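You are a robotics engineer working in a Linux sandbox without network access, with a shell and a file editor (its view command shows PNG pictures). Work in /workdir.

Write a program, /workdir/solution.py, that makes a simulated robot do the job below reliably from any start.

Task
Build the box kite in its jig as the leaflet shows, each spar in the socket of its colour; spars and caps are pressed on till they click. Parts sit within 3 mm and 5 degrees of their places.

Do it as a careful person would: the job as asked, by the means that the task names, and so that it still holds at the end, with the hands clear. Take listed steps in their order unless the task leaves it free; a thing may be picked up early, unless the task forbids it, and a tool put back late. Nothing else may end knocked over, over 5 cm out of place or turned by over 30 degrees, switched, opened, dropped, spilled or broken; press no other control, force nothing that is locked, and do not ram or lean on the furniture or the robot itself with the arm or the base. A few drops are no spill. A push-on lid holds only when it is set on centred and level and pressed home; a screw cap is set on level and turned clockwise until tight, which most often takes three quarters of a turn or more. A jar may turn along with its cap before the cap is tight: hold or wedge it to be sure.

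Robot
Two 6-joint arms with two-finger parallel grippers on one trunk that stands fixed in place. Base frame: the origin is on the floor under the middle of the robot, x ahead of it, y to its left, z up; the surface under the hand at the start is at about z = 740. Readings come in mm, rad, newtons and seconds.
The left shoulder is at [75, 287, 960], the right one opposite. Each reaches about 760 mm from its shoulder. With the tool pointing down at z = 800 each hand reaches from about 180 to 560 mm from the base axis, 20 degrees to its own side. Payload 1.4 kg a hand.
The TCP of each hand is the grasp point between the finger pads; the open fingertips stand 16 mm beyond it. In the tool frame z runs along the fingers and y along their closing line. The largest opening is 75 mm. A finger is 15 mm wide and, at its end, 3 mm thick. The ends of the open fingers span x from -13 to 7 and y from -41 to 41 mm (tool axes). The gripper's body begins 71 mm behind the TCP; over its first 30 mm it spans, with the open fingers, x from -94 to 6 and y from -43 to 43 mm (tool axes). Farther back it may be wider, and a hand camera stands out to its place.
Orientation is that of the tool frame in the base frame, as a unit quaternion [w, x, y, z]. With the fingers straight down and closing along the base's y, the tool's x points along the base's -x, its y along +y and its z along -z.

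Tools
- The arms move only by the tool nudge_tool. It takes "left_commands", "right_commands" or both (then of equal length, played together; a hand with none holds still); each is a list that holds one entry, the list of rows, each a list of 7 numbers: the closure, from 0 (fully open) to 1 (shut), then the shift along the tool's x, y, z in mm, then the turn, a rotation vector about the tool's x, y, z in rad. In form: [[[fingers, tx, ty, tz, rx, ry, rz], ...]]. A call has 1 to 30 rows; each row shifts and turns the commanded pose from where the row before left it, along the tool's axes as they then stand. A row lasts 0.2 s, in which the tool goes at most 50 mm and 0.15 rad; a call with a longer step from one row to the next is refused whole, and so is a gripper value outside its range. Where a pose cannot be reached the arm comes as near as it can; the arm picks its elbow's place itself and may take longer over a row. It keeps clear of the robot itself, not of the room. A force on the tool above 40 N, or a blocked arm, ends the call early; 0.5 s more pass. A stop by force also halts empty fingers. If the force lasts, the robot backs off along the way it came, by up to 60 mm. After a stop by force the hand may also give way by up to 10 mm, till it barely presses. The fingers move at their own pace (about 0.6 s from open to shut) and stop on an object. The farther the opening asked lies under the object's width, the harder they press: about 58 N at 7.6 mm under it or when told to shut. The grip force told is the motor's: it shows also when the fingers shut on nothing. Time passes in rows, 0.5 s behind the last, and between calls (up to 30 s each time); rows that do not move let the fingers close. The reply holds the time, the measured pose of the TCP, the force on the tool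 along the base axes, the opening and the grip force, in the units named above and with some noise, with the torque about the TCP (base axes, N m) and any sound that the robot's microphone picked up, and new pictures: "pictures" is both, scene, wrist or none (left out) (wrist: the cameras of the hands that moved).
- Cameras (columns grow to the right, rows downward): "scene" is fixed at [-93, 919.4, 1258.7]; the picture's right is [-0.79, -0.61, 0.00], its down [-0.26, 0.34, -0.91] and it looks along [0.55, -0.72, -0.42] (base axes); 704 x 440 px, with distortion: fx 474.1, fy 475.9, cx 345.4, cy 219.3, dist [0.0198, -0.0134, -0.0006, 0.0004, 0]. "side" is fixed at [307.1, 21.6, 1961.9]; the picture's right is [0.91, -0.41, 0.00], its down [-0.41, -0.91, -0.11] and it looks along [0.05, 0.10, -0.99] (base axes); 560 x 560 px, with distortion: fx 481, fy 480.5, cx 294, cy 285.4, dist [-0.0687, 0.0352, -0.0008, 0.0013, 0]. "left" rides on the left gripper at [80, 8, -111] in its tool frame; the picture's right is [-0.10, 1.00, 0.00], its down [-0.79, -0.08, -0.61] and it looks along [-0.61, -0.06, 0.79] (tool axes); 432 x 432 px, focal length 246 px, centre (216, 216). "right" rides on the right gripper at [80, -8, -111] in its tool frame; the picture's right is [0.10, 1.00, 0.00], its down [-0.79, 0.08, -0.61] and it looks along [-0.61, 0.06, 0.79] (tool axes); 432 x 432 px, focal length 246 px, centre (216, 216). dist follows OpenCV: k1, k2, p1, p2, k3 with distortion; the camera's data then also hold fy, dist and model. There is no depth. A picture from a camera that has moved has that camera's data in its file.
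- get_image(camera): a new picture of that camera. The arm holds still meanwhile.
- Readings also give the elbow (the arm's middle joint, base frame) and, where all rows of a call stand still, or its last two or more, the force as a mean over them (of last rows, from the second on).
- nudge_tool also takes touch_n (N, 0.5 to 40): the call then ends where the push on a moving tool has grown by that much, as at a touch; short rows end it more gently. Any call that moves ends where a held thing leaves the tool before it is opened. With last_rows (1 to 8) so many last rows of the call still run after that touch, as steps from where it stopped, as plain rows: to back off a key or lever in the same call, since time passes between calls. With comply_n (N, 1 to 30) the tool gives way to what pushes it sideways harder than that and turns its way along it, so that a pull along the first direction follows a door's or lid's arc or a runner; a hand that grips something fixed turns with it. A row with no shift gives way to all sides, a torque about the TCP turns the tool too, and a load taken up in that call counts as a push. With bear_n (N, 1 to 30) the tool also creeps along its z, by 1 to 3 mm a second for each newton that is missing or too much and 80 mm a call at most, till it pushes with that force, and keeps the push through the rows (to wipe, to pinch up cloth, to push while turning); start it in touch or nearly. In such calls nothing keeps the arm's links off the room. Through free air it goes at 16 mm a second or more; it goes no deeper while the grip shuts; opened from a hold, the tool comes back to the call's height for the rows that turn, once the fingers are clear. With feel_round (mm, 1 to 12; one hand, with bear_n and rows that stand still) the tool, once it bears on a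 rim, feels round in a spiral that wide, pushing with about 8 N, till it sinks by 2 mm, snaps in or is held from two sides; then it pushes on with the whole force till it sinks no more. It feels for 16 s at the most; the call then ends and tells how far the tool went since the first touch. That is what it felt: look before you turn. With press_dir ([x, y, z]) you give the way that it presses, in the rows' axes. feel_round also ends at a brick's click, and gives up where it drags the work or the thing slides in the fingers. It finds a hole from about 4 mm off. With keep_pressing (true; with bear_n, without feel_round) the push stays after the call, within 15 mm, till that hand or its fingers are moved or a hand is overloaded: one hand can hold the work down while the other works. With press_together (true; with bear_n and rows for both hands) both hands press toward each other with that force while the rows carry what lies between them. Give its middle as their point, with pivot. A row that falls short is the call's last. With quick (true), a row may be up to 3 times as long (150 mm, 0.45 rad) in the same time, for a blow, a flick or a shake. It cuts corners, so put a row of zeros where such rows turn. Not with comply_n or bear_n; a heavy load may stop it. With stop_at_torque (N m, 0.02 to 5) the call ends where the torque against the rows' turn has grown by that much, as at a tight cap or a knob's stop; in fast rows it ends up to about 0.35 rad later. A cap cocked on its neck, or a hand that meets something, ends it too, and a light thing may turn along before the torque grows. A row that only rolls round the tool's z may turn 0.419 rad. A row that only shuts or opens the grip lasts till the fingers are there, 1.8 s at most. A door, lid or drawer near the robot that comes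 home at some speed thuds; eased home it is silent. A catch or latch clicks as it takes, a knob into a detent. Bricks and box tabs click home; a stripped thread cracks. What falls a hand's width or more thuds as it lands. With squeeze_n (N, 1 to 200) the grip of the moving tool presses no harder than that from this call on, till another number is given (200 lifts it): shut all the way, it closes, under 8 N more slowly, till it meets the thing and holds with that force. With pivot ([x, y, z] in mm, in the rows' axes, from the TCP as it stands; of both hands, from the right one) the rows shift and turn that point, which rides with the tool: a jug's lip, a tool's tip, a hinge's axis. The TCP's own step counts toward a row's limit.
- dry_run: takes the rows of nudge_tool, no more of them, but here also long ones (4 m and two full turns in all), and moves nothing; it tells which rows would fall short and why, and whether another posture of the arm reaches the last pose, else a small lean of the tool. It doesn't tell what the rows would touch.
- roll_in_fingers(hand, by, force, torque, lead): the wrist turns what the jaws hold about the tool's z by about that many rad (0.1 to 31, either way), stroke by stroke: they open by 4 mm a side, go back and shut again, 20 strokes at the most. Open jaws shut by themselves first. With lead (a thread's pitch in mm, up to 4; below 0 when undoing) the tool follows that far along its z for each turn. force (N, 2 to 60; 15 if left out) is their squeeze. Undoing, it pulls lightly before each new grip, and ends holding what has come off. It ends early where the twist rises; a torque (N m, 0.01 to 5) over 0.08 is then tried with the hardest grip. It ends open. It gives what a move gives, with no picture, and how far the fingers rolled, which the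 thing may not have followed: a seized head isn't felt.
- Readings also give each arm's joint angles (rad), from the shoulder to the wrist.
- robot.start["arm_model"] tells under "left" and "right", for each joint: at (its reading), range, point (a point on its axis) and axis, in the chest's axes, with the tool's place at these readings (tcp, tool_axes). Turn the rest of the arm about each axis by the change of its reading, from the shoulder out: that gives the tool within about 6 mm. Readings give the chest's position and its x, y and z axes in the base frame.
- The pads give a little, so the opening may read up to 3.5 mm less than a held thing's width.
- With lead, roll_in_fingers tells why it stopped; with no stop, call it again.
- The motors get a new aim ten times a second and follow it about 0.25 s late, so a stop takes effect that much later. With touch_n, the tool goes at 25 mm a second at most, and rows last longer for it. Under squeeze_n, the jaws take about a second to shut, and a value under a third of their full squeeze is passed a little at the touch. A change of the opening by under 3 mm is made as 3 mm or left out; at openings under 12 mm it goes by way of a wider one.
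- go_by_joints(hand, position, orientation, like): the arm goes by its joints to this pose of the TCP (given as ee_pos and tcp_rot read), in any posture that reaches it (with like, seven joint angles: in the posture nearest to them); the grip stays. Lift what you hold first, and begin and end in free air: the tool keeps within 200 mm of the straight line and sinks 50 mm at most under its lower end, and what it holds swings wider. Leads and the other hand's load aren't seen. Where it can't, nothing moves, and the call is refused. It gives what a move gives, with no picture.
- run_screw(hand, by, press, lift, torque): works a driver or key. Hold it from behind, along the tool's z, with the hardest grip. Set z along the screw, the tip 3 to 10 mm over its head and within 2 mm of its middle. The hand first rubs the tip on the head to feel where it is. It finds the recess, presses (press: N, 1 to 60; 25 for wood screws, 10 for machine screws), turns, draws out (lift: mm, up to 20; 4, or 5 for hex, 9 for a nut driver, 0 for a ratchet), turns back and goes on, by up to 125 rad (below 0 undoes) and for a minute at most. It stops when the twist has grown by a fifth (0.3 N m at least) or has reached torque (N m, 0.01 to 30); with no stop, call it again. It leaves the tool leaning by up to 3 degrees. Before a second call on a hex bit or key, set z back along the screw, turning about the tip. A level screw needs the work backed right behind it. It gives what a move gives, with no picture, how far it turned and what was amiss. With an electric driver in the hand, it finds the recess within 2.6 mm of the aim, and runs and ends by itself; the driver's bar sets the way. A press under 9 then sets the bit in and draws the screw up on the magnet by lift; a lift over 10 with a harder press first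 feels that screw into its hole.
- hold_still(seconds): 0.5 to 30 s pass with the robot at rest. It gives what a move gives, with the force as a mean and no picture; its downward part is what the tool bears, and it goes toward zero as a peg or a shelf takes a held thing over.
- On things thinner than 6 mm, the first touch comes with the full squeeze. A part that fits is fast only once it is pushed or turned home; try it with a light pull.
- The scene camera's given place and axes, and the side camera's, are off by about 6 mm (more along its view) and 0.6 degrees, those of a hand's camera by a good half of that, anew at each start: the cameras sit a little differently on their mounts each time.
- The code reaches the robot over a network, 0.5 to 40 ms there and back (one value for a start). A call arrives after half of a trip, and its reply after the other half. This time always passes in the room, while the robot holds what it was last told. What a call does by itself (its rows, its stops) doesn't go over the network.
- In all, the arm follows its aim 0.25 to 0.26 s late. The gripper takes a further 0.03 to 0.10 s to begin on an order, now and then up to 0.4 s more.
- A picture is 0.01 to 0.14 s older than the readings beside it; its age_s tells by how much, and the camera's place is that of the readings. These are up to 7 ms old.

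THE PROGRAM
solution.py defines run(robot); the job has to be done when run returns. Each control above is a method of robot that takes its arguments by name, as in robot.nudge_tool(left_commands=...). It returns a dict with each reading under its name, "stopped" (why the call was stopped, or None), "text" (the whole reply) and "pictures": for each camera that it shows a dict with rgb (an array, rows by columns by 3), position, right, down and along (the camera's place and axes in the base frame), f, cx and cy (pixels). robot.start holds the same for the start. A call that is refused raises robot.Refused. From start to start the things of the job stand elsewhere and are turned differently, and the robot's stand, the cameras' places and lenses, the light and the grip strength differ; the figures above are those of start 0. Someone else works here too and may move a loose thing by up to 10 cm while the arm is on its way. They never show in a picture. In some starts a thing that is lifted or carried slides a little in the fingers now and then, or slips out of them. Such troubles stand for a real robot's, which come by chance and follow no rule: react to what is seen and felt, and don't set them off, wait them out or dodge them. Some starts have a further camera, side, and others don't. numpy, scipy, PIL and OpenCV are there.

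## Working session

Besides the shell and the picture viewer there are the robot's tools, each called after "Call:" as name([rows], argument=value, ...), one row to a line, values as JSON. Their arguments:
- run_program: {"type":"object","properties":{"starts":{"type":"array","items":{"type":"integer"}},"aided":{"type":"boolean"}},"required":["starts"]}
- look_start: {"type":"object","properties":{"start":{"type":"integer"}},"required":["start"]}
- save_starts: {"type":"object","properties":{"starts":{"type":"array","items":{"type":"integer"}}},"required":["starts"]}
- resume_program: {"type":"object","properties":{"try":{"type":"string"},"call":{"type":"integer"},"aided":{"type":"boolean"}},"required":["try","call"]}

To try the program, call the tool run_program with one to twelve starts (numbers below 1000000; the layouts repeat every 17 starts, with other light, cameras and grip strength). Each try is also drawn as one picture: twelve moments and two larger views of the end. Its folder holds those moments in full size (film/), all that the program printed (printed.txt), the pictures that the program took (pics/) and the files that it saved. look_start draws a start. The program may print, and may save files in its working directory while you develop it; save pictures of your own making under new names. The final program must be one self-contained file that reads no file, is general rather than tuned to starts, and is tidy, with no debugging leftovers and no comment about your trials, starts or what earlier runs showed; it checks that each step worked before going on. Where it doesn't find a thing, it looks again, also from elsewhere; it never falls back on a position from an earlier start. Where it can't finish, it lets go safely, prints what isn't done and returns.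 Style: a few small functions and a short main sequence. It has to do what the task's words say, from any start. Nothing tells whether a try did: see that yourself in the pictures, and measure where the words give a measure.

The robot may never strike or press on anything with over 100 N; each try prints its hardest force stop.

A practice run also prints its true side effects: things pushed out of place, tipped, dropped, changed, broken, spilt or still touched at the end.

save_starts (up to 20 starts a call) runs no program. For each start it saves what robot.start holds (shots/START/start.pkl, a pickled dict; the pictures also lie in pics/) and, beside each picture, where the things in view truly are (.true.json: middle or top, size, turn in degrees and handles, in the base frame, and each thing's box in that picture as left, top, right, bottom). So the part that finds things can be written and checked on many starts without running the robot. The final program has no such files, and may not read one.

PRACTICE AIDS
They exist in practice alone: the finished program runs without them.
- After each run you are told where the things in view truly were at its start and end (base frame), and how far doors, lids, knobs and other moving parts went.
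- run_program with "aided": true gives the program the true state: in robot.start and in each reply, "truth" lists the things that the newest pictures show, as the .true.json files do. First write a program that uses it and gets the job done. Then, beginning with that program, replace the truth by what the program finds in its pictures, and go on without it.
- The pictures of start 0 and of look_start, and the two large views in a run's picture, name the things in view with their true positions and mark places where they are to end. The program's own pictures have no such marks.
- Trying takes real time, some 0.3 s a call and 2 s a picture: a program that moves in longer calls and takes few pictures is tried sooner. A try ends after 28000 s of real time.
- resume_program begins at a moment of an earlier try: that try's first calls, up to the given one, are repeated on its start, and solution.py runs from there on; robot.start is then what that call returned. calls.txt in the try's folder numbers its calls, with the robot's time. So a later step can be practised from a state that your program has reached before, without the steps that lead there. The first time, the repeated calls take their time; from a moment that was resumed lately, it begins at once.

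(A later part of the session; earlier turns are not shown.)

View /workdir/pics/c1.png

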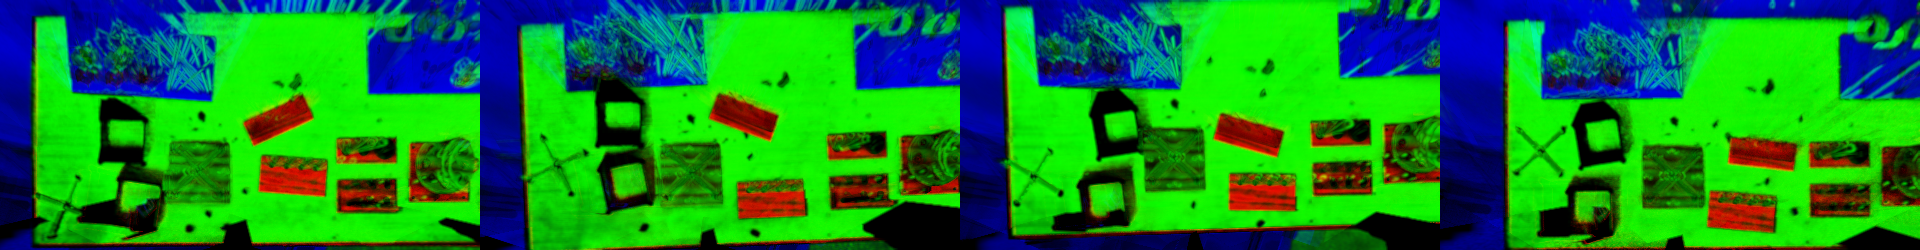

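```bash
cd /workdir; ls; ls src dev; wc -l src/*; cat src/10_poses.py src/20_solids.py src/30_shapes.py
```

```text
dev
pics
runs
shots
solution.py
src
start0
dev:
a1.py
a2.pkl
a2.py
a3.pkl
a3.py
a4.py
a5.py
a6.py
a7.py
a8.py
a9.py
b1.py
b2.py
b3.py
b4.py
b5.py
build.sh
c1.py
c2.py
c3.py
c4.pkl
c4.py
c5.py
c6.py
e1.py
e2.py
e3.py
e4.py
ed.py
edge0.py
kin.py
lib.py
mont.py
mot0.py
t1.py
tail.py
vis0.py
x1.py

src:
10_poses.py
20_solids.py
30_shapes.py
40_seeing.py
45_search.py
50_arm.py
60_bench.py
65_calibrate.py
70_find.py
  119 src/10_poses.py
  104 src/20_solids.py
   96 src/30_shapes.py
  139 src/40_seeing.py
   50 src/45_search.py
  113 src/50_arm.py
  130 src/60_bench.py
   87 src/65_calibrate.py
   74 src/70_find.py
  912 total
"""Builds the box kite in its jig.

The arms first learn their own errors by looking at the jig.  Every part is then
found in the hand cameras' pictures, fetched, lined up under the eye of the other
hand, put on and checked.  Lengths are in mm and angles in rad.
"""
import copy
import itertools

import cv2
import numpy as np
from numpy.linalg import inv, norm
from scipy import ndimage
from scipy.optimize import least_squares
from scipy.spatial import ConvexHull
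from scipy.spatial.transform import Rotation


class Trouble(Exception):
    """A step did not work out."""


# ---------------------------------------------------------------- poses

def shift(x=0.0, y=0.0, z=0.0):
    """Poses (4 x 4) that shift; arrays give stacks of poses."""
    steps = np.stack(np.broadcast_arrays(x, y, z), -1)
    poses = np.tile(np.eye(4), steps.shape[:-1] + (1, 1))
    poses[..., :3, 3] = steps
    return poses


def turn(axis, angle):
    """Poses that turn about the axis 'x', 'y' or 'z'."""
    i, j = {'x': (1, 2), 'y': (2, 0), 'z': (0, 1)}[axis]
    poses = np.tile(np.eye(4), np.shape(angle) + (1, 1))
    poses[..., i, i] = poses[..., j, j] = np.cos(angle)
    poses[..., j, i], poses[..., i, j] = np.sin(angle), -np.sin(angle)
    return poses


def from_step(step):
    """The pose for a shift and a rotation vector."""
    pose = shift(*step[:3])
    pose[:3, :3] = Rotation.from_rotvec(step[3:]).as_matrix()
    return pose


def as_step(pose):
    """The shift and rotation vector of a pose."""
    return np.concatenate([pose[..., :3, 3], Rotation.from_matrix(pose[..., :3, :3]).as_rotvec()], -1)


def apply(pose, points):
    """Points (n x 3) carried along by a pose or by each of a stack of poses."""
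    return np.atleast_2d(points) @ pose[..., :3, :3].swapaxes(-1, -2) + pose[..., None, :3, 3]


def place(pose):
    return pose[..., :3, 3]


def unit(vectors):
    return vectors / np.maximum(norm(vectors, axis=-1, keepdims=True), 1e-9)


def grid(*ranges):
    """Every combination of the ranges' values, as one flat array for each range."""
    return [values.ravel() for values in np.meshgrid(*ranges, indexing='ij')]


# ---------------------------------------------------------------- arm geometry

SIDES = {'left': 1, 'right': -1}
UPPER_ARM, FOREARM, WRIST, HAND = 264.0, (-60.0, 0.0, 245.0), 73.9, (44.1, 0.95, 166.4)
JOINT_AXES = np.array([[0, 0, 1], [0, 1, 0], [0, 1, 0], [0, 1, 0], [-1, 0, 0], [0, 0, -1.0]])
JOINT_LOW = np.array([-2.0, -1.53, 0.34, -1.53, -1.53, -2.05])
JOINT_HIGH = np.array([2.0, 2.05, 2.65, 1.53, 1.53, 2.05])
LINK_MASSES = {1: (1.47, (0, 0, 130)), 2: (0.98, (-54, 0, 122)), 3: (0.47, (0, 0, 55)),
               4: (0.4, (0, 0, 35)), 5: (0.5, (0, 0, 80))}


def link_poses(base, joints):
    """The poses of an arm's six links and of its tool."""
    q = np.moveaxis(joints, -1, 0)
    steps = [base @ turn('z', q[0]), shift(20) @ turn('y', q[1]), shift(z=UPPER_ARM) @ turn('y', q[2]),
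             shift(*FOREARM) @ turn('y', q[3]), shift(z=WRIST) @ turn('x', -q[4]), turn('z', -q[5]),
             shift(*HAND)]
    return list(itertools.accumulate(steps, np.matmul))


def joints_for(base, tool):
    """The joint angles for tool poses, elbow up; a pose too far away leaves the elbow straight."""
    wrist = inv(base) @ tool @ inv(shift(*HAND))
    x, y, z = np.moveaxis(place(wrist), -1, 0)
    heading = np.arctan2(y, x)
    rest = turn('z', -heading) @ wrist
    pitch = np.arctan2(rest[..., 0, 2], rest[..., 2, 2]) % (2 * np.pi)
    out, up = np.hypot(x, y) - 20 - WRIST * np.sin(pitch), z - WRIST * np.cos(pitch)
    fore = norm(FOREARM)
    bend = np.arccos(np.clip((out**2 + up**2 - UPPER_ARM**2 - fore**2) / (2 * UPPER_ARM * fore), -1, 1))
    shoulder = np.arctan2(out, up) - np.arctan2(fore * np.sin(bend), UPPER_ARM + fore * np.cos(bend))
    elbow = bend - np.arctan2(FOREARM[0], FOREARM[2])
    return np.stack([heading, shoulder, elbow, pitch - shoulder - elbow,
                     np.arcsin(np.clip(rest[..., 1, 2], -1, 1)),
                     -np.arctan2(rest[..., 1, 0], rest[..., 1, 1])], -1)


def joint_torques(links, point, force):
    """What a force (N) at a point puts on each joint, in N m."""
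    levers = [np.cross(link[..., :3, :3] @ axis, point - place(link)) for link, axis in zip(links, JOINT_AXES)]
    return (np.stack(levers, -2) * np.asarray(force)[..., None, :]).sum(-1) / 1000


def weight_torques(joints):
    """What the arm's own weight puts on each joint."""
    links = link_poses(np.eye(4), joints)
    return sum(joint_torques(links, apply(links[k], middle)[..., 0, :], (0, 0, -9.81 * mass)) * (np.arange(6) <= k)
               for k, (mass, middle) in LINK_MASSES.items())
# ---------------------------------------------------------------- solids

class Solid:
    """A convex piece of a thing.  Its outline is sought in pictures only if it has a material."""

    def __init__(self, corners, material=None):
        self.corners, self.material = np.array(corners, float), material
        hull = ConvexHull(self.corners)
        self.faces = np.unique(hull.equations.round(5), axis=0)
        self.middle = self.corners.mean(0)
        self.radius = norm(self.corners - self.middle, axis=1).max()
        edges = []
        for i, k in np.ndindex(hull.neighbors.shape):
            j = hull.neighbors[i, k]
            if material and j > i and hull.equations[i, :3] @ hull.equations[j, :3] < 0.9999:
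                a, b = self.corners[np.delete(hull.simplices[i], k)]
                count = max(1, int(norm(b - a) / 2.5))
                edges += [(a + (b - a) * (n + 0.5) / count, unit(b - a), hull.equations[i, :3], hull.equations[j, :3])
                          for n in range(count)]
        self.edges = np.reshape(edges, (-1, 4, 3))

    def outline(self, eye):
        """The edge samples (point, direction, two face normals) that bound the solid as the eye sees it."""
        facing = np.einsum('nij,nj->ni', self.edges[:, 2:], eye - self.edges[:, 0]) > 0
        return self.edges[facing[:, 0] != facing[:, 1]]

    def distance(self, points):
        """How far points lie outside, at the least."""
        return (points @ self.faces[:, :3].T + self.faces[:, 3]).max(-1)

    def hides(self, eye, points, grow):
        """Which points the solid, grown by so much, hides from the eye."""
        height = self.faces[:, :3] @ eye + self.faces[:, 3] - grow
        slope = (points - eye) @ self.faces[:, :3].T + 1e-12
        crossing = -height / slope
        return np.where(slope < 0, crossing, 0).max(1, initial=0) < np.where(slope > 0, crossing, 1).min(1, initial=1)


def lathe(profile, material=None, at=(0, 0)):
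    """A solid turned about an upright axis, from (radius, z) pairs."""
    angles = np.linspace(0, 2 * np.pi, 20 if material else 10, endpoint=False)
    return Solid([(at[0] + r * np.cos(a), at[1] + r * np.sin(a), z) for r, z in profile for a in angles], material)


def rod(radius, low, high, material=None, at=(0, 0)):
    return lathe([(radius, low), (radius, high)], material, at)


def block(x, y, z, material=None, yaw=0.0):
    """A box between pairs of bounds, turned about z."""
    return Solid(apply(turn('z', yaw), list(itertools.product(x, y, z))), material)


class Thing:
    """Solids that move together.  The pose is None while it isn't known."""

    def __init__(self, name, solids, pose=None):
        self.name, self.solids, self.pose = name, solids, pose
        corners = np.vstack([solid.corners for solid in solids])
        self.low, self.high = corners.min(0), corners.max(0)

    def at(self, pose):
        """A copy of the thing in another pose."""
        twin = copy.copy(self)
        twin.pose = pose
        return twin

    def distance(self, points, far):
        """How far points lie from the thing; only roughly where that is more than far."""
        local = apply(inv(self.pose), points)
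        gaps = np.maximum(self.low - local, local - self.high).max(-1)
        near = gaps < far
        gaps[near] = np.min([solid.distance(local[near]) for solid in self.solids], 0)
        return gaps

    def hides(self, eye, points, grow):
        back = inv(self.pose)
        eye, points = apply(back, eye)[0], apply(back, points)
        rays, hidden = unit(points - eye), np.zeros(len(points), bool)
        for solid in self.solids:
            way = solid.middle - eye
            near = way @ way - np.maximum(rays @ way, 0)**2 < (solid.radius + grow)**2
            if near.any():
                hidden[near] |= solid.hides(eye, points[near], grow)
        return hidden

    def outline(self, eye):
        """Points on the outline, the edge's direction and the outward direction at each, and their materials."""
        local_eye = apply(inv(self.pose), eye)[0]
        pieces = [solid.outline(local_eye) for solid in self.solids]
        materials = np.repeat([solid.material or '' for solid in self.solids], [len(piece) for piece in pieces])
        edges = np.concatenate(pieces) @ self.pose[:3, :3].T
        return edges[:, 0] + place(self.pose), edges[:, 1], edges[:, 2] + edges[:, 3], materials

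    def probes(self):
        """Points inside the thing, each with its material and a weight, by which to recognise it."""
        found = []
        for solid in self.solids:
            if solid.material not in (None, 'board'):
                length = np.ptp(solid.corners[:, 2])
                found += [(solid.middle + (0, 0, z * length), solid.material, 0.3 if solid.material == 'pale' else 1.0)
                          for z in ((-0.38, 0.38) if length > 40 else (0,))]
        total = sum(weight for _, _, weight in found)
        return [(point, material, weight / total) for point, material, weight in found]
# ---------------------------------------------------------------- the kit and the hands
# A part's origin is the middle of the end that goes on first, with z up as in the finished kite.
# The jig's origin lies between the mouths of the four sockets.

TABLE_Z, SOCKET_Z, SOCKET_DEPTH = 740.0, 770.0, 18.0
CORNERS = {'red': (-65, 65), 'blue': (65, 65), 'green': (65, -65), 'yellow': (-65, -65)}
HEIGHTS = {'spar': 257.0, 'cell': 75.0, 'tube': 60.0, 'cross': 16.0, 'cap': 21.0}
QUARTERS = np.arange(4) * np.pi / 2


def cross_bars(top):
    """The bars of a cross.  It is their lit top faces that stand out in pictures."""
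    return [bar for yaw in QUARTERS + np.pi / 4 for bar in (block((9, 85), (-5, 5), (top - 0.1, top), 'pale', yaw),
                                                           block((9, 85), (-4.8, 4.8), (top - 6, top - 0.2), None, yaw))]


def jig_solids():
    return ([rod(8.33, -14.5, 0, colour, at) for colour, at in CORNERS.items()] + cross_bars(-4)
            + [rod(10.45, -12, -1.8, 'black'), block((-90.1, 90.1), (-90.1, 90.1), (-14.7, -14.6), 'board'),
               block((-89, 89), (-89, 89), (-30, -15))])


def spar_solids(colour):
    return [lathe([(2.5, 0), (3.6, 2), (3.6, 35)], 'pale'), rod(3.75, 35, 79, colour), rod(3.6, 79, 209, 'pale'),
            rod(3.75, 209, 253, colour), lathe([(3.6, 253), (3.6, 255), (2.5, 257)], 'pale')]


def cell_solids(colour):
    return ([rod(6.8, 0.5, 75, colour, at) for at in CORNERS.values()]
            + [block((64.3, 65.5), (-59, 59), (4, 73), colour, yaw) for yaw in QUARTERS])


def tube_solids(_):
    return [rod(6.8, 0.5, 60, 'pale')]


def cross_solids(_):
    return ([rod(8, 0.5, 15.5, 'black', at) for at in CORNERS.values()] + [rod(10.5, 3, 15.5, 'black')]
            + cross_bars(11))


def cap_solids(_):
    return [lathe([(7.55, 0), (7.55, 14.7), (6.5, 18.2), (3.8, 20.3), (1, 21)], 'black')]


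def rack_solids():
    return [block((-40, 40), (-100, 100), (0, 8), 'dark'), block((-12, 12), (-90, 90), (8, 56), 'dark')]


def board_solids():
    return [block((-83, 27), (-100, 100), (0, 8), 'dark')] + [rod(3.5, 8, 24, at=(0, y)) for y in (-66, -22, 22, 66)]


def finger_piece(sections):
    """Part of a finger from sections: z, back x, front x, how far the back recedes, thickness at the front."""
    return Solid([corner for z, back, front, recess, thick in sections
                  for corner in ((back, recess, z), (back, recess + 1.2, z), (front, 0, z), (front, thick, z))], 'black')


def limb(a, b, radius):
    """A rounded bar, and a row of balls (middle, radius) that fills it."""
    ways = unit(np.array([way for way in itertools.product((-1, 0, 1), repeat=3) if any(way)]))
    count = int(np.ceil(norm(np.subtract(b, a)) / max(radius, 4))) + 1
    return Solid(np.vstack([a + radius * ways, b + radius * ways])), np.c_[np.linspace(a, b, count), [radius] * count]


FINGER_SECTIONS = [(15.3, -5, 4.3, 0.1, 2.3), (13.3, -8.6, 7, 0.1, 2.3), (-12.7, -29.8, 7, 0.7, 6.9),
                   (-26.5, -43, 7, 1.9, 12.7), (-54.4, -70, 7, 2, 24.2), (-68, -90, 7, 4, 24.5)]
FINGER = Thing('finger', [finger_piece(FINGER_SECTIONS[a:b]) for a, b in ((0, 3), (2, 4), (3, 6))])
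FINGER_BALLS = np.vstack([limb(*bar)[1] for bar in (
    ((5, 1.5, 14), (5, 4, -12), 2), ((0, 1.5, 14), (-10, 3, -12), 2), ((-5, 1.5, 14), (-42, 1.5, -28), 2),
    ((-42, 3, -32), (-90, 4, -48), 4), ((2, 5, -14), (1, 19, -52), 6), ((-15, 5, -20), (-40, 10, -48), 6))])
PALM = Thing('palm', [block((-94, 8), (-60, 60), (-82, -65)), block((-80, -8), (-48, 48), (-125, -82))])
# link, the ends of a bar in the link's frame, its radius
LIMBS = [(1, (0, 0, 0), (0, 0, 264), 45), (2, (0, 0, 0), (-60, 0, 60), 45), (2, (-60, 0, 60), (-60, 0, 245), 38),
         (3, (0, 0, 0), (0, 0, 74), 36), (3, (-30, 0, 74), (-62, 0, 74), 36), (5, (0, 0, 10), (0, 0, 75), 34),
         (6, (-20, 0, -120), (75, 0, -120), 12), (6, (84, -8, -117), (84, 8, -117), 16)]
PALM_BALLS = np.vstack([limb((x, -39, -68), (x, 39, -68), 15)[1] for x in np.linspace(-82, -5, 5)])
SHELF = Thing('shelf', [block((-120, 170), (-435, 435), (805, 870)), rod(50, 870, 1700, at=(-70, 0))], np.eye(4))
SHOULDERS = Thing('shoulders', [rod(70, 870, 1100, at=(60, y)) for y in (-300, 300)], np.eye(4))
TABLE = Thing('table', [block((210, 1000), (-1500, 1000), (700, TABLE_Z))], np.eye(4))
KINDS = {'spar': spar_solids, 'cell': cell_solids, 'tube': tube_solids, 'cross': cross_solids, 'cap': cap_solids}


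class Part(Thing):
    """A loose part of the kite.  Its `seat` is its pose in the jig's frame, once it is built in."""

    def __init__(self, kind, colour=None):
        super().__init__(colour + ' ' + kind if colour else kind, KINDS[kind](colour))
        self.kind, self.colour, self.height, self.seat = kind, colour, HEIGHTS[kind], None
        points = np.concatenate([solid.edges[:, 0] for solid in self.solids])
        self.skin = points[np.unique((points / 8).round(), axis=0, return_index=True)[1]]

    @property
    def middle(self):
        return place(self.pose @ shift(z=self.height / 2))
```

```bash
cd /workdir; cat src/40_seeing.py src/45_search.py src/50_arm.py
```

```text
# ---------------------------------------------------------------- seeing

# log(R/G), log(G/B) and log brightness against the table's: the mean and the spread of each
MATERIALS = {
    'red': ((1.15, 0.1, -0.4), (0.38, 0.25, 1.5)), 'yellow': ((0.2, 1.4, 0.0), (0.12, 0.42, 1.2)),
    'green': ((-0.6, 0.55, -0.4), (0.28, 0.22, 1.2)), 'blue': ((-0.38, -0.58, -0.35), (0.25, 0.3, 1.2)),
    'black': ((0.02, 0.03, -0.9), (0.1, 0.13, 0.55)), 'pale': ((0.165, 0.43, 0.27), (0.06, 0.09, 0.33)),
    'board': ((0.21, 0.42, 0.1), (0.06, 0.1, 0.35)), 'table': ((0.135, 0.29, -0.1), (0.06, 0.09, 0.6)),
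    'dark': ((0.3, 0.23, -0.35), (0.08, 0.1, 0.45)), 'paper': ((0.02, 0.05, 0.6), (0.06, 0.08, 0.45))}


def likeness(tones, material):
    """How much tones look like a material, from 0 to 1."""
    mean, spread = MATERIALS[material]
    return np.exp(-0.5 * (((tones - np.float32(mean)) / np.float32(spread))**2).sum(-1))


def sample(image, pixels, how=cv2.INTER_LINEAR):
    return cv2.remap(image, pixels.astype(np.float32), None, how)


class View:
    """A hand camera's picture, with how the arms and the things stood when it was taken."""

    def __init__(self, arm, picture, arms):
        self.arm, self.rgb = arm, picture['rgb']
        self.focal, self.centre = picture['f'], np.array([picture['cx'], picture['cy']]) - 0.5
        self.stances = {each: (each.reading, each.play, each.gap) for each in arms}
        self.lab = cv2.cvtColor(self.rgb.astype(np.float32) / 255, cv2.COLOR_RGB2Lab)
        self.refresh()

    def refresh(self):
        """Works out again all that depends on the arms' calibration."""
        joints = {arm: arm.true_joints(reading, play) for arm, (reading, play, _) in self.stances.items()}
        self.robot = [piece for arm in joints for piece in arm.body(joints[arm], self.stances[arm][2], arm is self.arm)]
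        self.tool = link_poses(self.arm.base, joints[self.arm])[-1]
        self.camera = self.tool @ self.arm.mount
        red, green, blue = np.moveaxis(np.log(self.rgb / self.arm.cast + 6, dtype=np.float32), -1, 0)
        self.tones = np.stack([red - green, green - blue, (red + green + blue) / 3], -1)
        mean, spread = MATERIALS['table']
        wood = (abs(self.tones[..., :2] - mean[:2]) < spread[:2]).all(-1) & (self.tones[..., 2] > 3.7)
        self.tones[..., 2] -= np.percentile(self.tones[..., 2][wood], 60) if wood.sum() > 2000 else 4.8

    def project(self, points):
        local = apply(inv(self.camera), points)
        return local[:, :2] / np.maximum(local[:, 2:], 1e-3) * self.focal + self.centre

    def sees(self, points, things):
        """Which points are in the picture and hidden neither by the robot nor by these things."""
        pixels = self.project(points)
        seen = ((pixels > 3) & (pixels < np.array(self.rgb.shape[1::-1]) - 4)).all(1)
        for thing, grow in [(piece, 1.5) for piece in self.robot] + [(thing, 0.4) for thing in things]:
            seen[seen] = ~thing.hides(place(self.camera), points[seen], grow)
        return seen

    def past_robot(self):
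        """A picture that is 1 where the camera looks past the robot and 0 where it sees the robot."""
        rows, columns = self.rgb.shape[:2]
        down, right = grid(np.arange(3.5, rows, 8), np.arange(3.5, columns, 8))
        ends = apply(self.camera, 900 * np.c_[(np.c_[right, down] - self.centre) / self.focal, np.ones(len(down))])
        hidden = np.any([piece.hides(place(self.camera), ends, 5) for piece in self.robot + [SHELF]], 0)
        return cv2.resize(np.float32(~hidden).reshape(rows // 8, -1), (columns, rows))

    def edges(self, thing, others, reach, slide):
        """Looks across the thing's visible outline, slid by some pixels, for edges of its colours.

        Gives the points, their outward directions in the picture, and rows of offsets with a score for each.
        """
        eye = place(self.camera)
        points, along, outward, materials = thing.outline(eye)
        seen = self.sees(points + 1.5 * unit(eye - points), others) & ~thing.hides(eye, points, -0.15)
        points, along, outward, materials = points[seen], along[seen], outward[seen], materials[seen]
        steps = np.arange(-reach - 2, reach + 2.1, 0.5)
        if not len(points):
            return points, np.zeros((0, 2)), np.zeros((0, len(steps) - 8)), np.zeros((0, len(steps) - 8))
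        pixels = self.project(points)
        lengthwise = unit(self.project(points + 0.1 * along) - pixels)
        across = lengthwise[:, ::-1] * (1, -1)
        across *= np.sign(((self.project(points + 0.1 * outward) - pixels) * across).sum(1))[:, None]
        lines = (pixels + slide)[:, None] + steps[:, None] * across[:, None]
        lab, tones = (sum(sample(image, lines + k * lengthwise[:, None], cv2.INTER_CUBIC) for k in (-1, 0, 1)) / 3
                      for image in (self.lab, self.tones))
        slope = norm((lab[:, 4:] + lab[:, 3:-1] - lab[:, 1:-3] - lab[:, :-4]) * (0.3, 0.5, 0.5), axis=2)
        before, here, after = slope[:, 1:-3], slope[:, 2:-2], slope[:, 3:-1]
        like = np.zeros(tones.shape[:2])
        for material in set(materials):
            like[materials == material] = likeness(tones[materials == material], material)
        inside, outside = np.maximum(like[:, :-8], like[:, 1:-7]), like[:, 8:]
        scores = (here > before) * (here >= after) * np.clip((here - 1.5) / 6, 0, 1)
        scores *= 0.05 + 0.95 * np.sqrt(inside) * inside / (inside + outside + 0.02)
        offsets = steps[4:-4] + np.clip(0.25 * (before - after) / np.minimum(before - 2 * here + after, -1e-6), -1, 1)
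        return points, across, offsets, scores

    def pull(self, points, across):
        """How many pixels along `across` each point's image goes for a millimetre along x, y and z."""
        local = apply(inv(self.camera), points)
        ways = np.c_[across, -(across * local[:, :2]).sum(1) / local[:, 2]] * self.focal / local[:, 2:]
        return ways @ self.camera[:3, :3].T


def fit(doubts, views, scene, reach=8.0, slack=0.7):
    """Moves things till their outlines lie on the edges in the views.

    A doubt is a thing, a frame, and how far the thing may be off along and round that frame's axes.  Each view
    may be off by `slack` pixels.  Each thing gets its `support`, the share of its outline that was found, `sighted`,
    the number of outline points in view, and its `doubt`, the covariance that is left in that frame.
    """
    starts = [thing.pose for thing, _, _ in doubts]
    scale = np.concatenate([spread for _, _, spread in doubts]
                           + [(each, each, 0.2) for each in np.broadcast_to(slack, len(views))])
    first, state = 6 * len(doubts), np.zeros(len(scale))
    for span in [span for span in (reach, reach / 2, reach / 4) if span > 2] + [2.0]:
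        rows = []
        for (i, (thing, frame, _)), (j, view) in itertools.product(enumerate(doubts), enumerate(views)):
            own = slice(first + 3 * j, first + 3 * j + 3)
            *slide, swell = state[own] * scale[own]
            points, across, offsets, scores = view.edges(thing, [t for t in scene if t is not thing], span, slide)
            pull = view.pull(points, across)
            effect = np.zeros((len(points), len(scale)))
            effect[:, 6 * i:6 * i + 3] = pull @ frame[:3, :3]
            effect[:, 6 * i + 3:6 * i + 6] = np.cross(points - place(frame), pull) @ frame[:3, :3]
            effect[:, own] = np.c_[across, np.ones(len(points))]
            rows.append((effect * scale, offsets - swell, scores, np.full(len(points), i),
                         np.full(len(points), 150 / (150 + len(points)))))
        effect, offsets, scores, owner, share = map(np.concatenate, zip(*rows))
        change = np.zeros(len(scale))
        for width in np.geomspace(span / 2, max(span / 6, 0.6), 10):
            votes = scores * np.exp(-0.5 * ((offsets - (effect @ change)[:, None]) / width)**2)
            found = votes.sum(1) + 1e-9
            weighted = effect.T * share * found / (found + 0.3) / width**2
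            information = weighted @ effect + np.eye(len(scale))
            change = np.linalg.solve(information, weighted @ ((votes * offsets).sum(1) / found) - state)
        state += change
        for i, (thing, frame, _) in enumerate(doubts):
            own = slice(6 * i, 6 * i + 6)
            thing.pose = frame @ from_step(state[own] * scale[own]) @ inv(frame) @ starts[i]
            thing.sighted = (owner == i).sum()
            thing.support = np.minimum(2.5 * found[owner == i], 1).sum() / (thing.sighted + 3)
            thing.doubt = (inv(information) * np.outer(scale, scale))[own, own]
# ---------------------------------------------------------------- searching the table

MAP_STEP = 3.0
MAP_X, MAP_Y = np.arange(190, 940, MAP_STEP), np.arange(-720, 720, MAP_STEP)


class Evidence:
    """Maps of where, at some height over the table, the views agree on a material."""

    def __init__(self, views):
        self.views, self.maps = views, {}
        self.pictures = {None: [view.past_robot() for view in views]}

    def layers(self, material, height):
        """For each view its likeness to the material, laid out on the map, and how well it sees each place."""
        if material not in self.pictures:
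            self.pictures[material] = [likeness(view.tones, material) for view in self.views]
        for view, like, clear in zip(self.views, self.pictures[material], self.pictures[None]):
            plane = inv(view.camera)[:3] @ [[0, MAP_STEP, MAP_X[0]], [MAP_STEP, 0, MAP_Y[0]], [0, 0, height], [0, 0, 1]]
            lens = np.array([[view.focal, 0, view.centre[0]], [0, view.focal, view.centre[1]], [0, 0, 1]])
            depth = np.float32(plane[2, 0] * np.arange(len(MAP_Y)) + plane[2, 1] * np.arange(len(MAP_X))[:, None]
                               + plane[2, 2])
            like, clear = (cv2.warpPerspective(image, lens @ plane, depth.shape[::-1],
                                               flags=cv2.INTER_LINEAR | cv2.WARP_INVERSE_MAP) for image in (like, clear))
            yield like, clear * (depth > 60) * 400 / np.maximum(depth, 200)

    def map(self, material, height, tolerance):
        key = material, 4 * round(height / 4), tolerance
        if key not in self.maps:
            likes, weights = map(np.array, zip(*self.layers(material, key[1])))
            mean = (likes * weights).sum(0) / (weights.sum(0) + 0.7)
            mean = cv2.GaussianBlur(mean, (0, 0), 0.7) - cv2.blur(mean, (19, 19))
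            self.maps[key] = ndimage.maximum_filter(mean, 1 + 2 * int(tolerance / MAP_STEP))
        return self.maps[key]

    def guesses(self, thing, rests, count, tolerance=3.0):
        """The likeliest poses of a thing, each one of the resting poses shifted over the table."""
        scores = np.zeros((len(rests), len(MAP_X), len(MAP_Y)), np.float32)
        for score, rest in zip(scores, rests):
            for point, material, weight in thing.probes():
                x, y, z = apply(rest, point)[0]
                score += weight * cv2.warpAffine(self.map(material, z, tolerance),
                                                 np.array([[1, 0, -y / MAP_STEP], [0, 1, -x / MAP_STEP]]),
                                                 score.shape[::-1], flags=cv2.INTER_NEAREST)
            score[:] = cv2.GaussianBlur(score, (0, 0), 1)
        best = scores.max(0)
        peaks = np.argwhere((best == ndimage.maximum_filter(best, 9)) & (best > 0.03))
        peaks = sorted(peaks, key=lambda peak: -best[tuple(peak)])[:count]
        self.last = [best[tuple(peak)] for peak in peaks]
        return [shift(MAP_X[i], MAP_Y[j]) @ rests[scores[:, i, j].argmax()] for i, j in peaks]
# ---------------------------------------------------------------- an arm

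CAMERA_MOUNTS = {'left': (80.3, 7.37, -111.8, -0.4967, -0.5475, 1.6015),
                 'right': (80.8, -7.6, -110.7, -0.534, -0.484, 1.4153)}
TOLD_TCP = shift(y=-1.0)                                       # from the middle between the fingers
OPEN = 75.0
STIFFNESS = np.array([80, 80, 80, 10, 10, 10.0])               # N m a rad
FRICTION = np.array([5, 13, 11, 9, 8, 8]) / 1000               # how far a joint trails its command
PLAY = np.array([2.4, 0.5, 0.2, 0.2, 1.2, 0.7]) / 1000         # how far a link trails its motor
SAG = np.array([0.0, 0.7, 1.0, 5.0, 11, 0]) / 1000             # rad a N m


class Arm:
    """An arm with what is known of its errors.  `joints` are the links' true angles, `reading` the motors'."""

    def __init__(self, robot, side):
        self.robot, self.side = robot, side
        self.given_base = self.base = shift(60, 300 * SIDES[side], 960)
        self.mount = from_step(CAMERA_MOUNTS[side])
        self.offsets, self.sag, self.friction, self.cast = np.zeros(6), SAG, FRICTION, np.ones(3)
        self.reading = self.told_joints(robot.start['arm_model'][side]['at'])
        self.command = self.told_pose(self.reading)
        self.play, self.drag, self.trim = np.zeros(6), np.zeros(6), np.zeros(6)
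        self.aim, self.opening, self.load, self.grip = self.reading, OPEN, None, None
        limbs = [(link, *limb(*bar)) for link, *bar in LIMBS]
        self.limbs = [(link, Thing(side + ' arm', [solid])) for link, solid, _ in limbs]
        self.limb_balls = [(link, balls[2 * (link == 1):]) for link, _, balls in limbs] + [(6, PALM_BALLS)]
        self.note(robot.start)

    def told_joints(self, angles):
        sign = SIDES[self.side]
        return np.array([-sign * angles[0], angles[1], angles[3], angles[4], sign * (angles[5] - np.pi / 2),
                         sign * angles[6]])

    def told_pose(self, reading):
        return link_poses(self.given_base, reading)[-1] @ TOLD_TCP

    def note(self, reply):
        """Takes in the readings of a reply."""
        tool = shift(*reply[self.side + '_ee_pos'])
        tool[:3, :3] = Rotation.from_quat(np.roll(reply[self.side + '_tcp_rot'], -1)).as_matrix()
        reading = joints_for(self.given_base, tool @ inv(TOLD_TCP))
        self.play = np.clip(self.play + (reading - self.reading) / PLAY, -1, 1)
        self.reading, self.gap, self.reply = reading, reply[self.side + '_finger_gap'], reply

    def true_joints(self, reading, play):
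        return reading + self.offsets + self.sag * weight_torques(reading) - PLAY * play

    def motor_joints(self, joints):
        return joints - self.offsets - self.sag * weight_torques(joints - self.offsets)

    @property
    def joints(self):
        return self.true_joints(self.reading, self.play)

    @property
    def tool(self):
        return link_poses(self.base, self.joints)[-1]

    def reach(self, tools):
        """The joint angles for tool poses, and how far these stay inside the joints' ranges."""
        joints = joints_for(self.base, tools)
        motors = joints - self.offsets
        return joints, np.minimum(motors - JOINT_LOW, JOINT_HIGH - motors).min(-1)

    def body(self, joints, gap, hand_only=False):
        """The arm as things that hide others and stand in the way."""
        links = link_poses(self.base, joints)
        hand = [FINGER.at(links[-1] @ np.diag([1, sign, 1, 1]) @ shift(y=gap / 2)) for sign in (1, -1)]
        return hand + [PALM.at(links[-1])] + [thing.at(links[link]) for link, thing in self.limbs if not hand_only]

    def balls(self, joints, gap):
        """The middles and radii of balls that fill the arm."""
        fingers = [(6, (FINGER_BALLS + (0, gap / 2, 0, 0)) * (1, sign, 1, 1)) for sign in (1, -1)]
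        links, groups = link_poses(self.base, joints), fingers + self.limb_balls
        return (np.concatenate([apply(links[link], balls[:, :3]) for link, balls in groups], -2),
                np.concatenate([balls[:, 3] for _, balls in groups]))

    def follow(self, path, forces=(0, 0, 0), **options):
        """Goes through rows of joint angles, leading each joint by its friction and pushing with the forces."""
        path = np.array(path)
        links = link_poses(self.base, path)
        commands = []
        for aim, push in zip(self.motor_joints(path), joint_torques(links, place(links[-1]), forces) / STIFFNESS):
            self.drag, self.aim = np.clip(self.drag + (aim - self.aim) / 0.001, -1, 1), aim
            commands.append(aim + push + self.trim + (self.friction + PLAY) * self.drag)
        return self.send(self.told_pose(np.clip(commands, JOINT_LOW, JOINT_HIGH)), **options)

    def glide(self, path):
        """Follows a path through free air, comes to rest, and learns from how far each joint fell short."""
        before = self.reading
        self.follow([*path, path[-1]])
        short = (self.aim + PLAY * self.drag - self.reading) * (abs(self.reading - before) > 0.01)
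        self.trim = self.trim + 0.2 * np.clip(short, -0.01, 0.01)
        self.friction = self.friction + 0.15 * np.clip(short, -0.01, 0.01) * self.drag

    def send(self, tools, **options):
        """Sends commanded tool poses as rows.  Gives the text of the replies."""
        rows, text = [], ''
        for tool in tools:
            step = as_step(inv(self.command) @ tool)
            count = int(max(norm(step[:3]) / 48, norm(step[3:]) / 0.14)) + 1
            for between in [self.command @ from_step(step * (k + 1) / count) for k in range(count)]:
                rows.append([float(1 - self.opening / OPEN), *as_step(inv(self.command) @ between).tolist()])
                self.command = between
        for first in range(0, len(rows), 30):
            self.note(self.robot.nudge_tool(**{self.side + '_commands': [rows[first:first + 30]]}, **options))
            text += self.reply['text']
            if self.reply['stopped'] or 'out of reach' in self.reply['text']:
                print('STOP', self.reply['stopped'], self.reply['text'][-400:])
                self.command, self.aim = self.told_pose(self.reading), self.reading
                raise Trouble('the %s arm was stopped' % self.side)
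        return text
```

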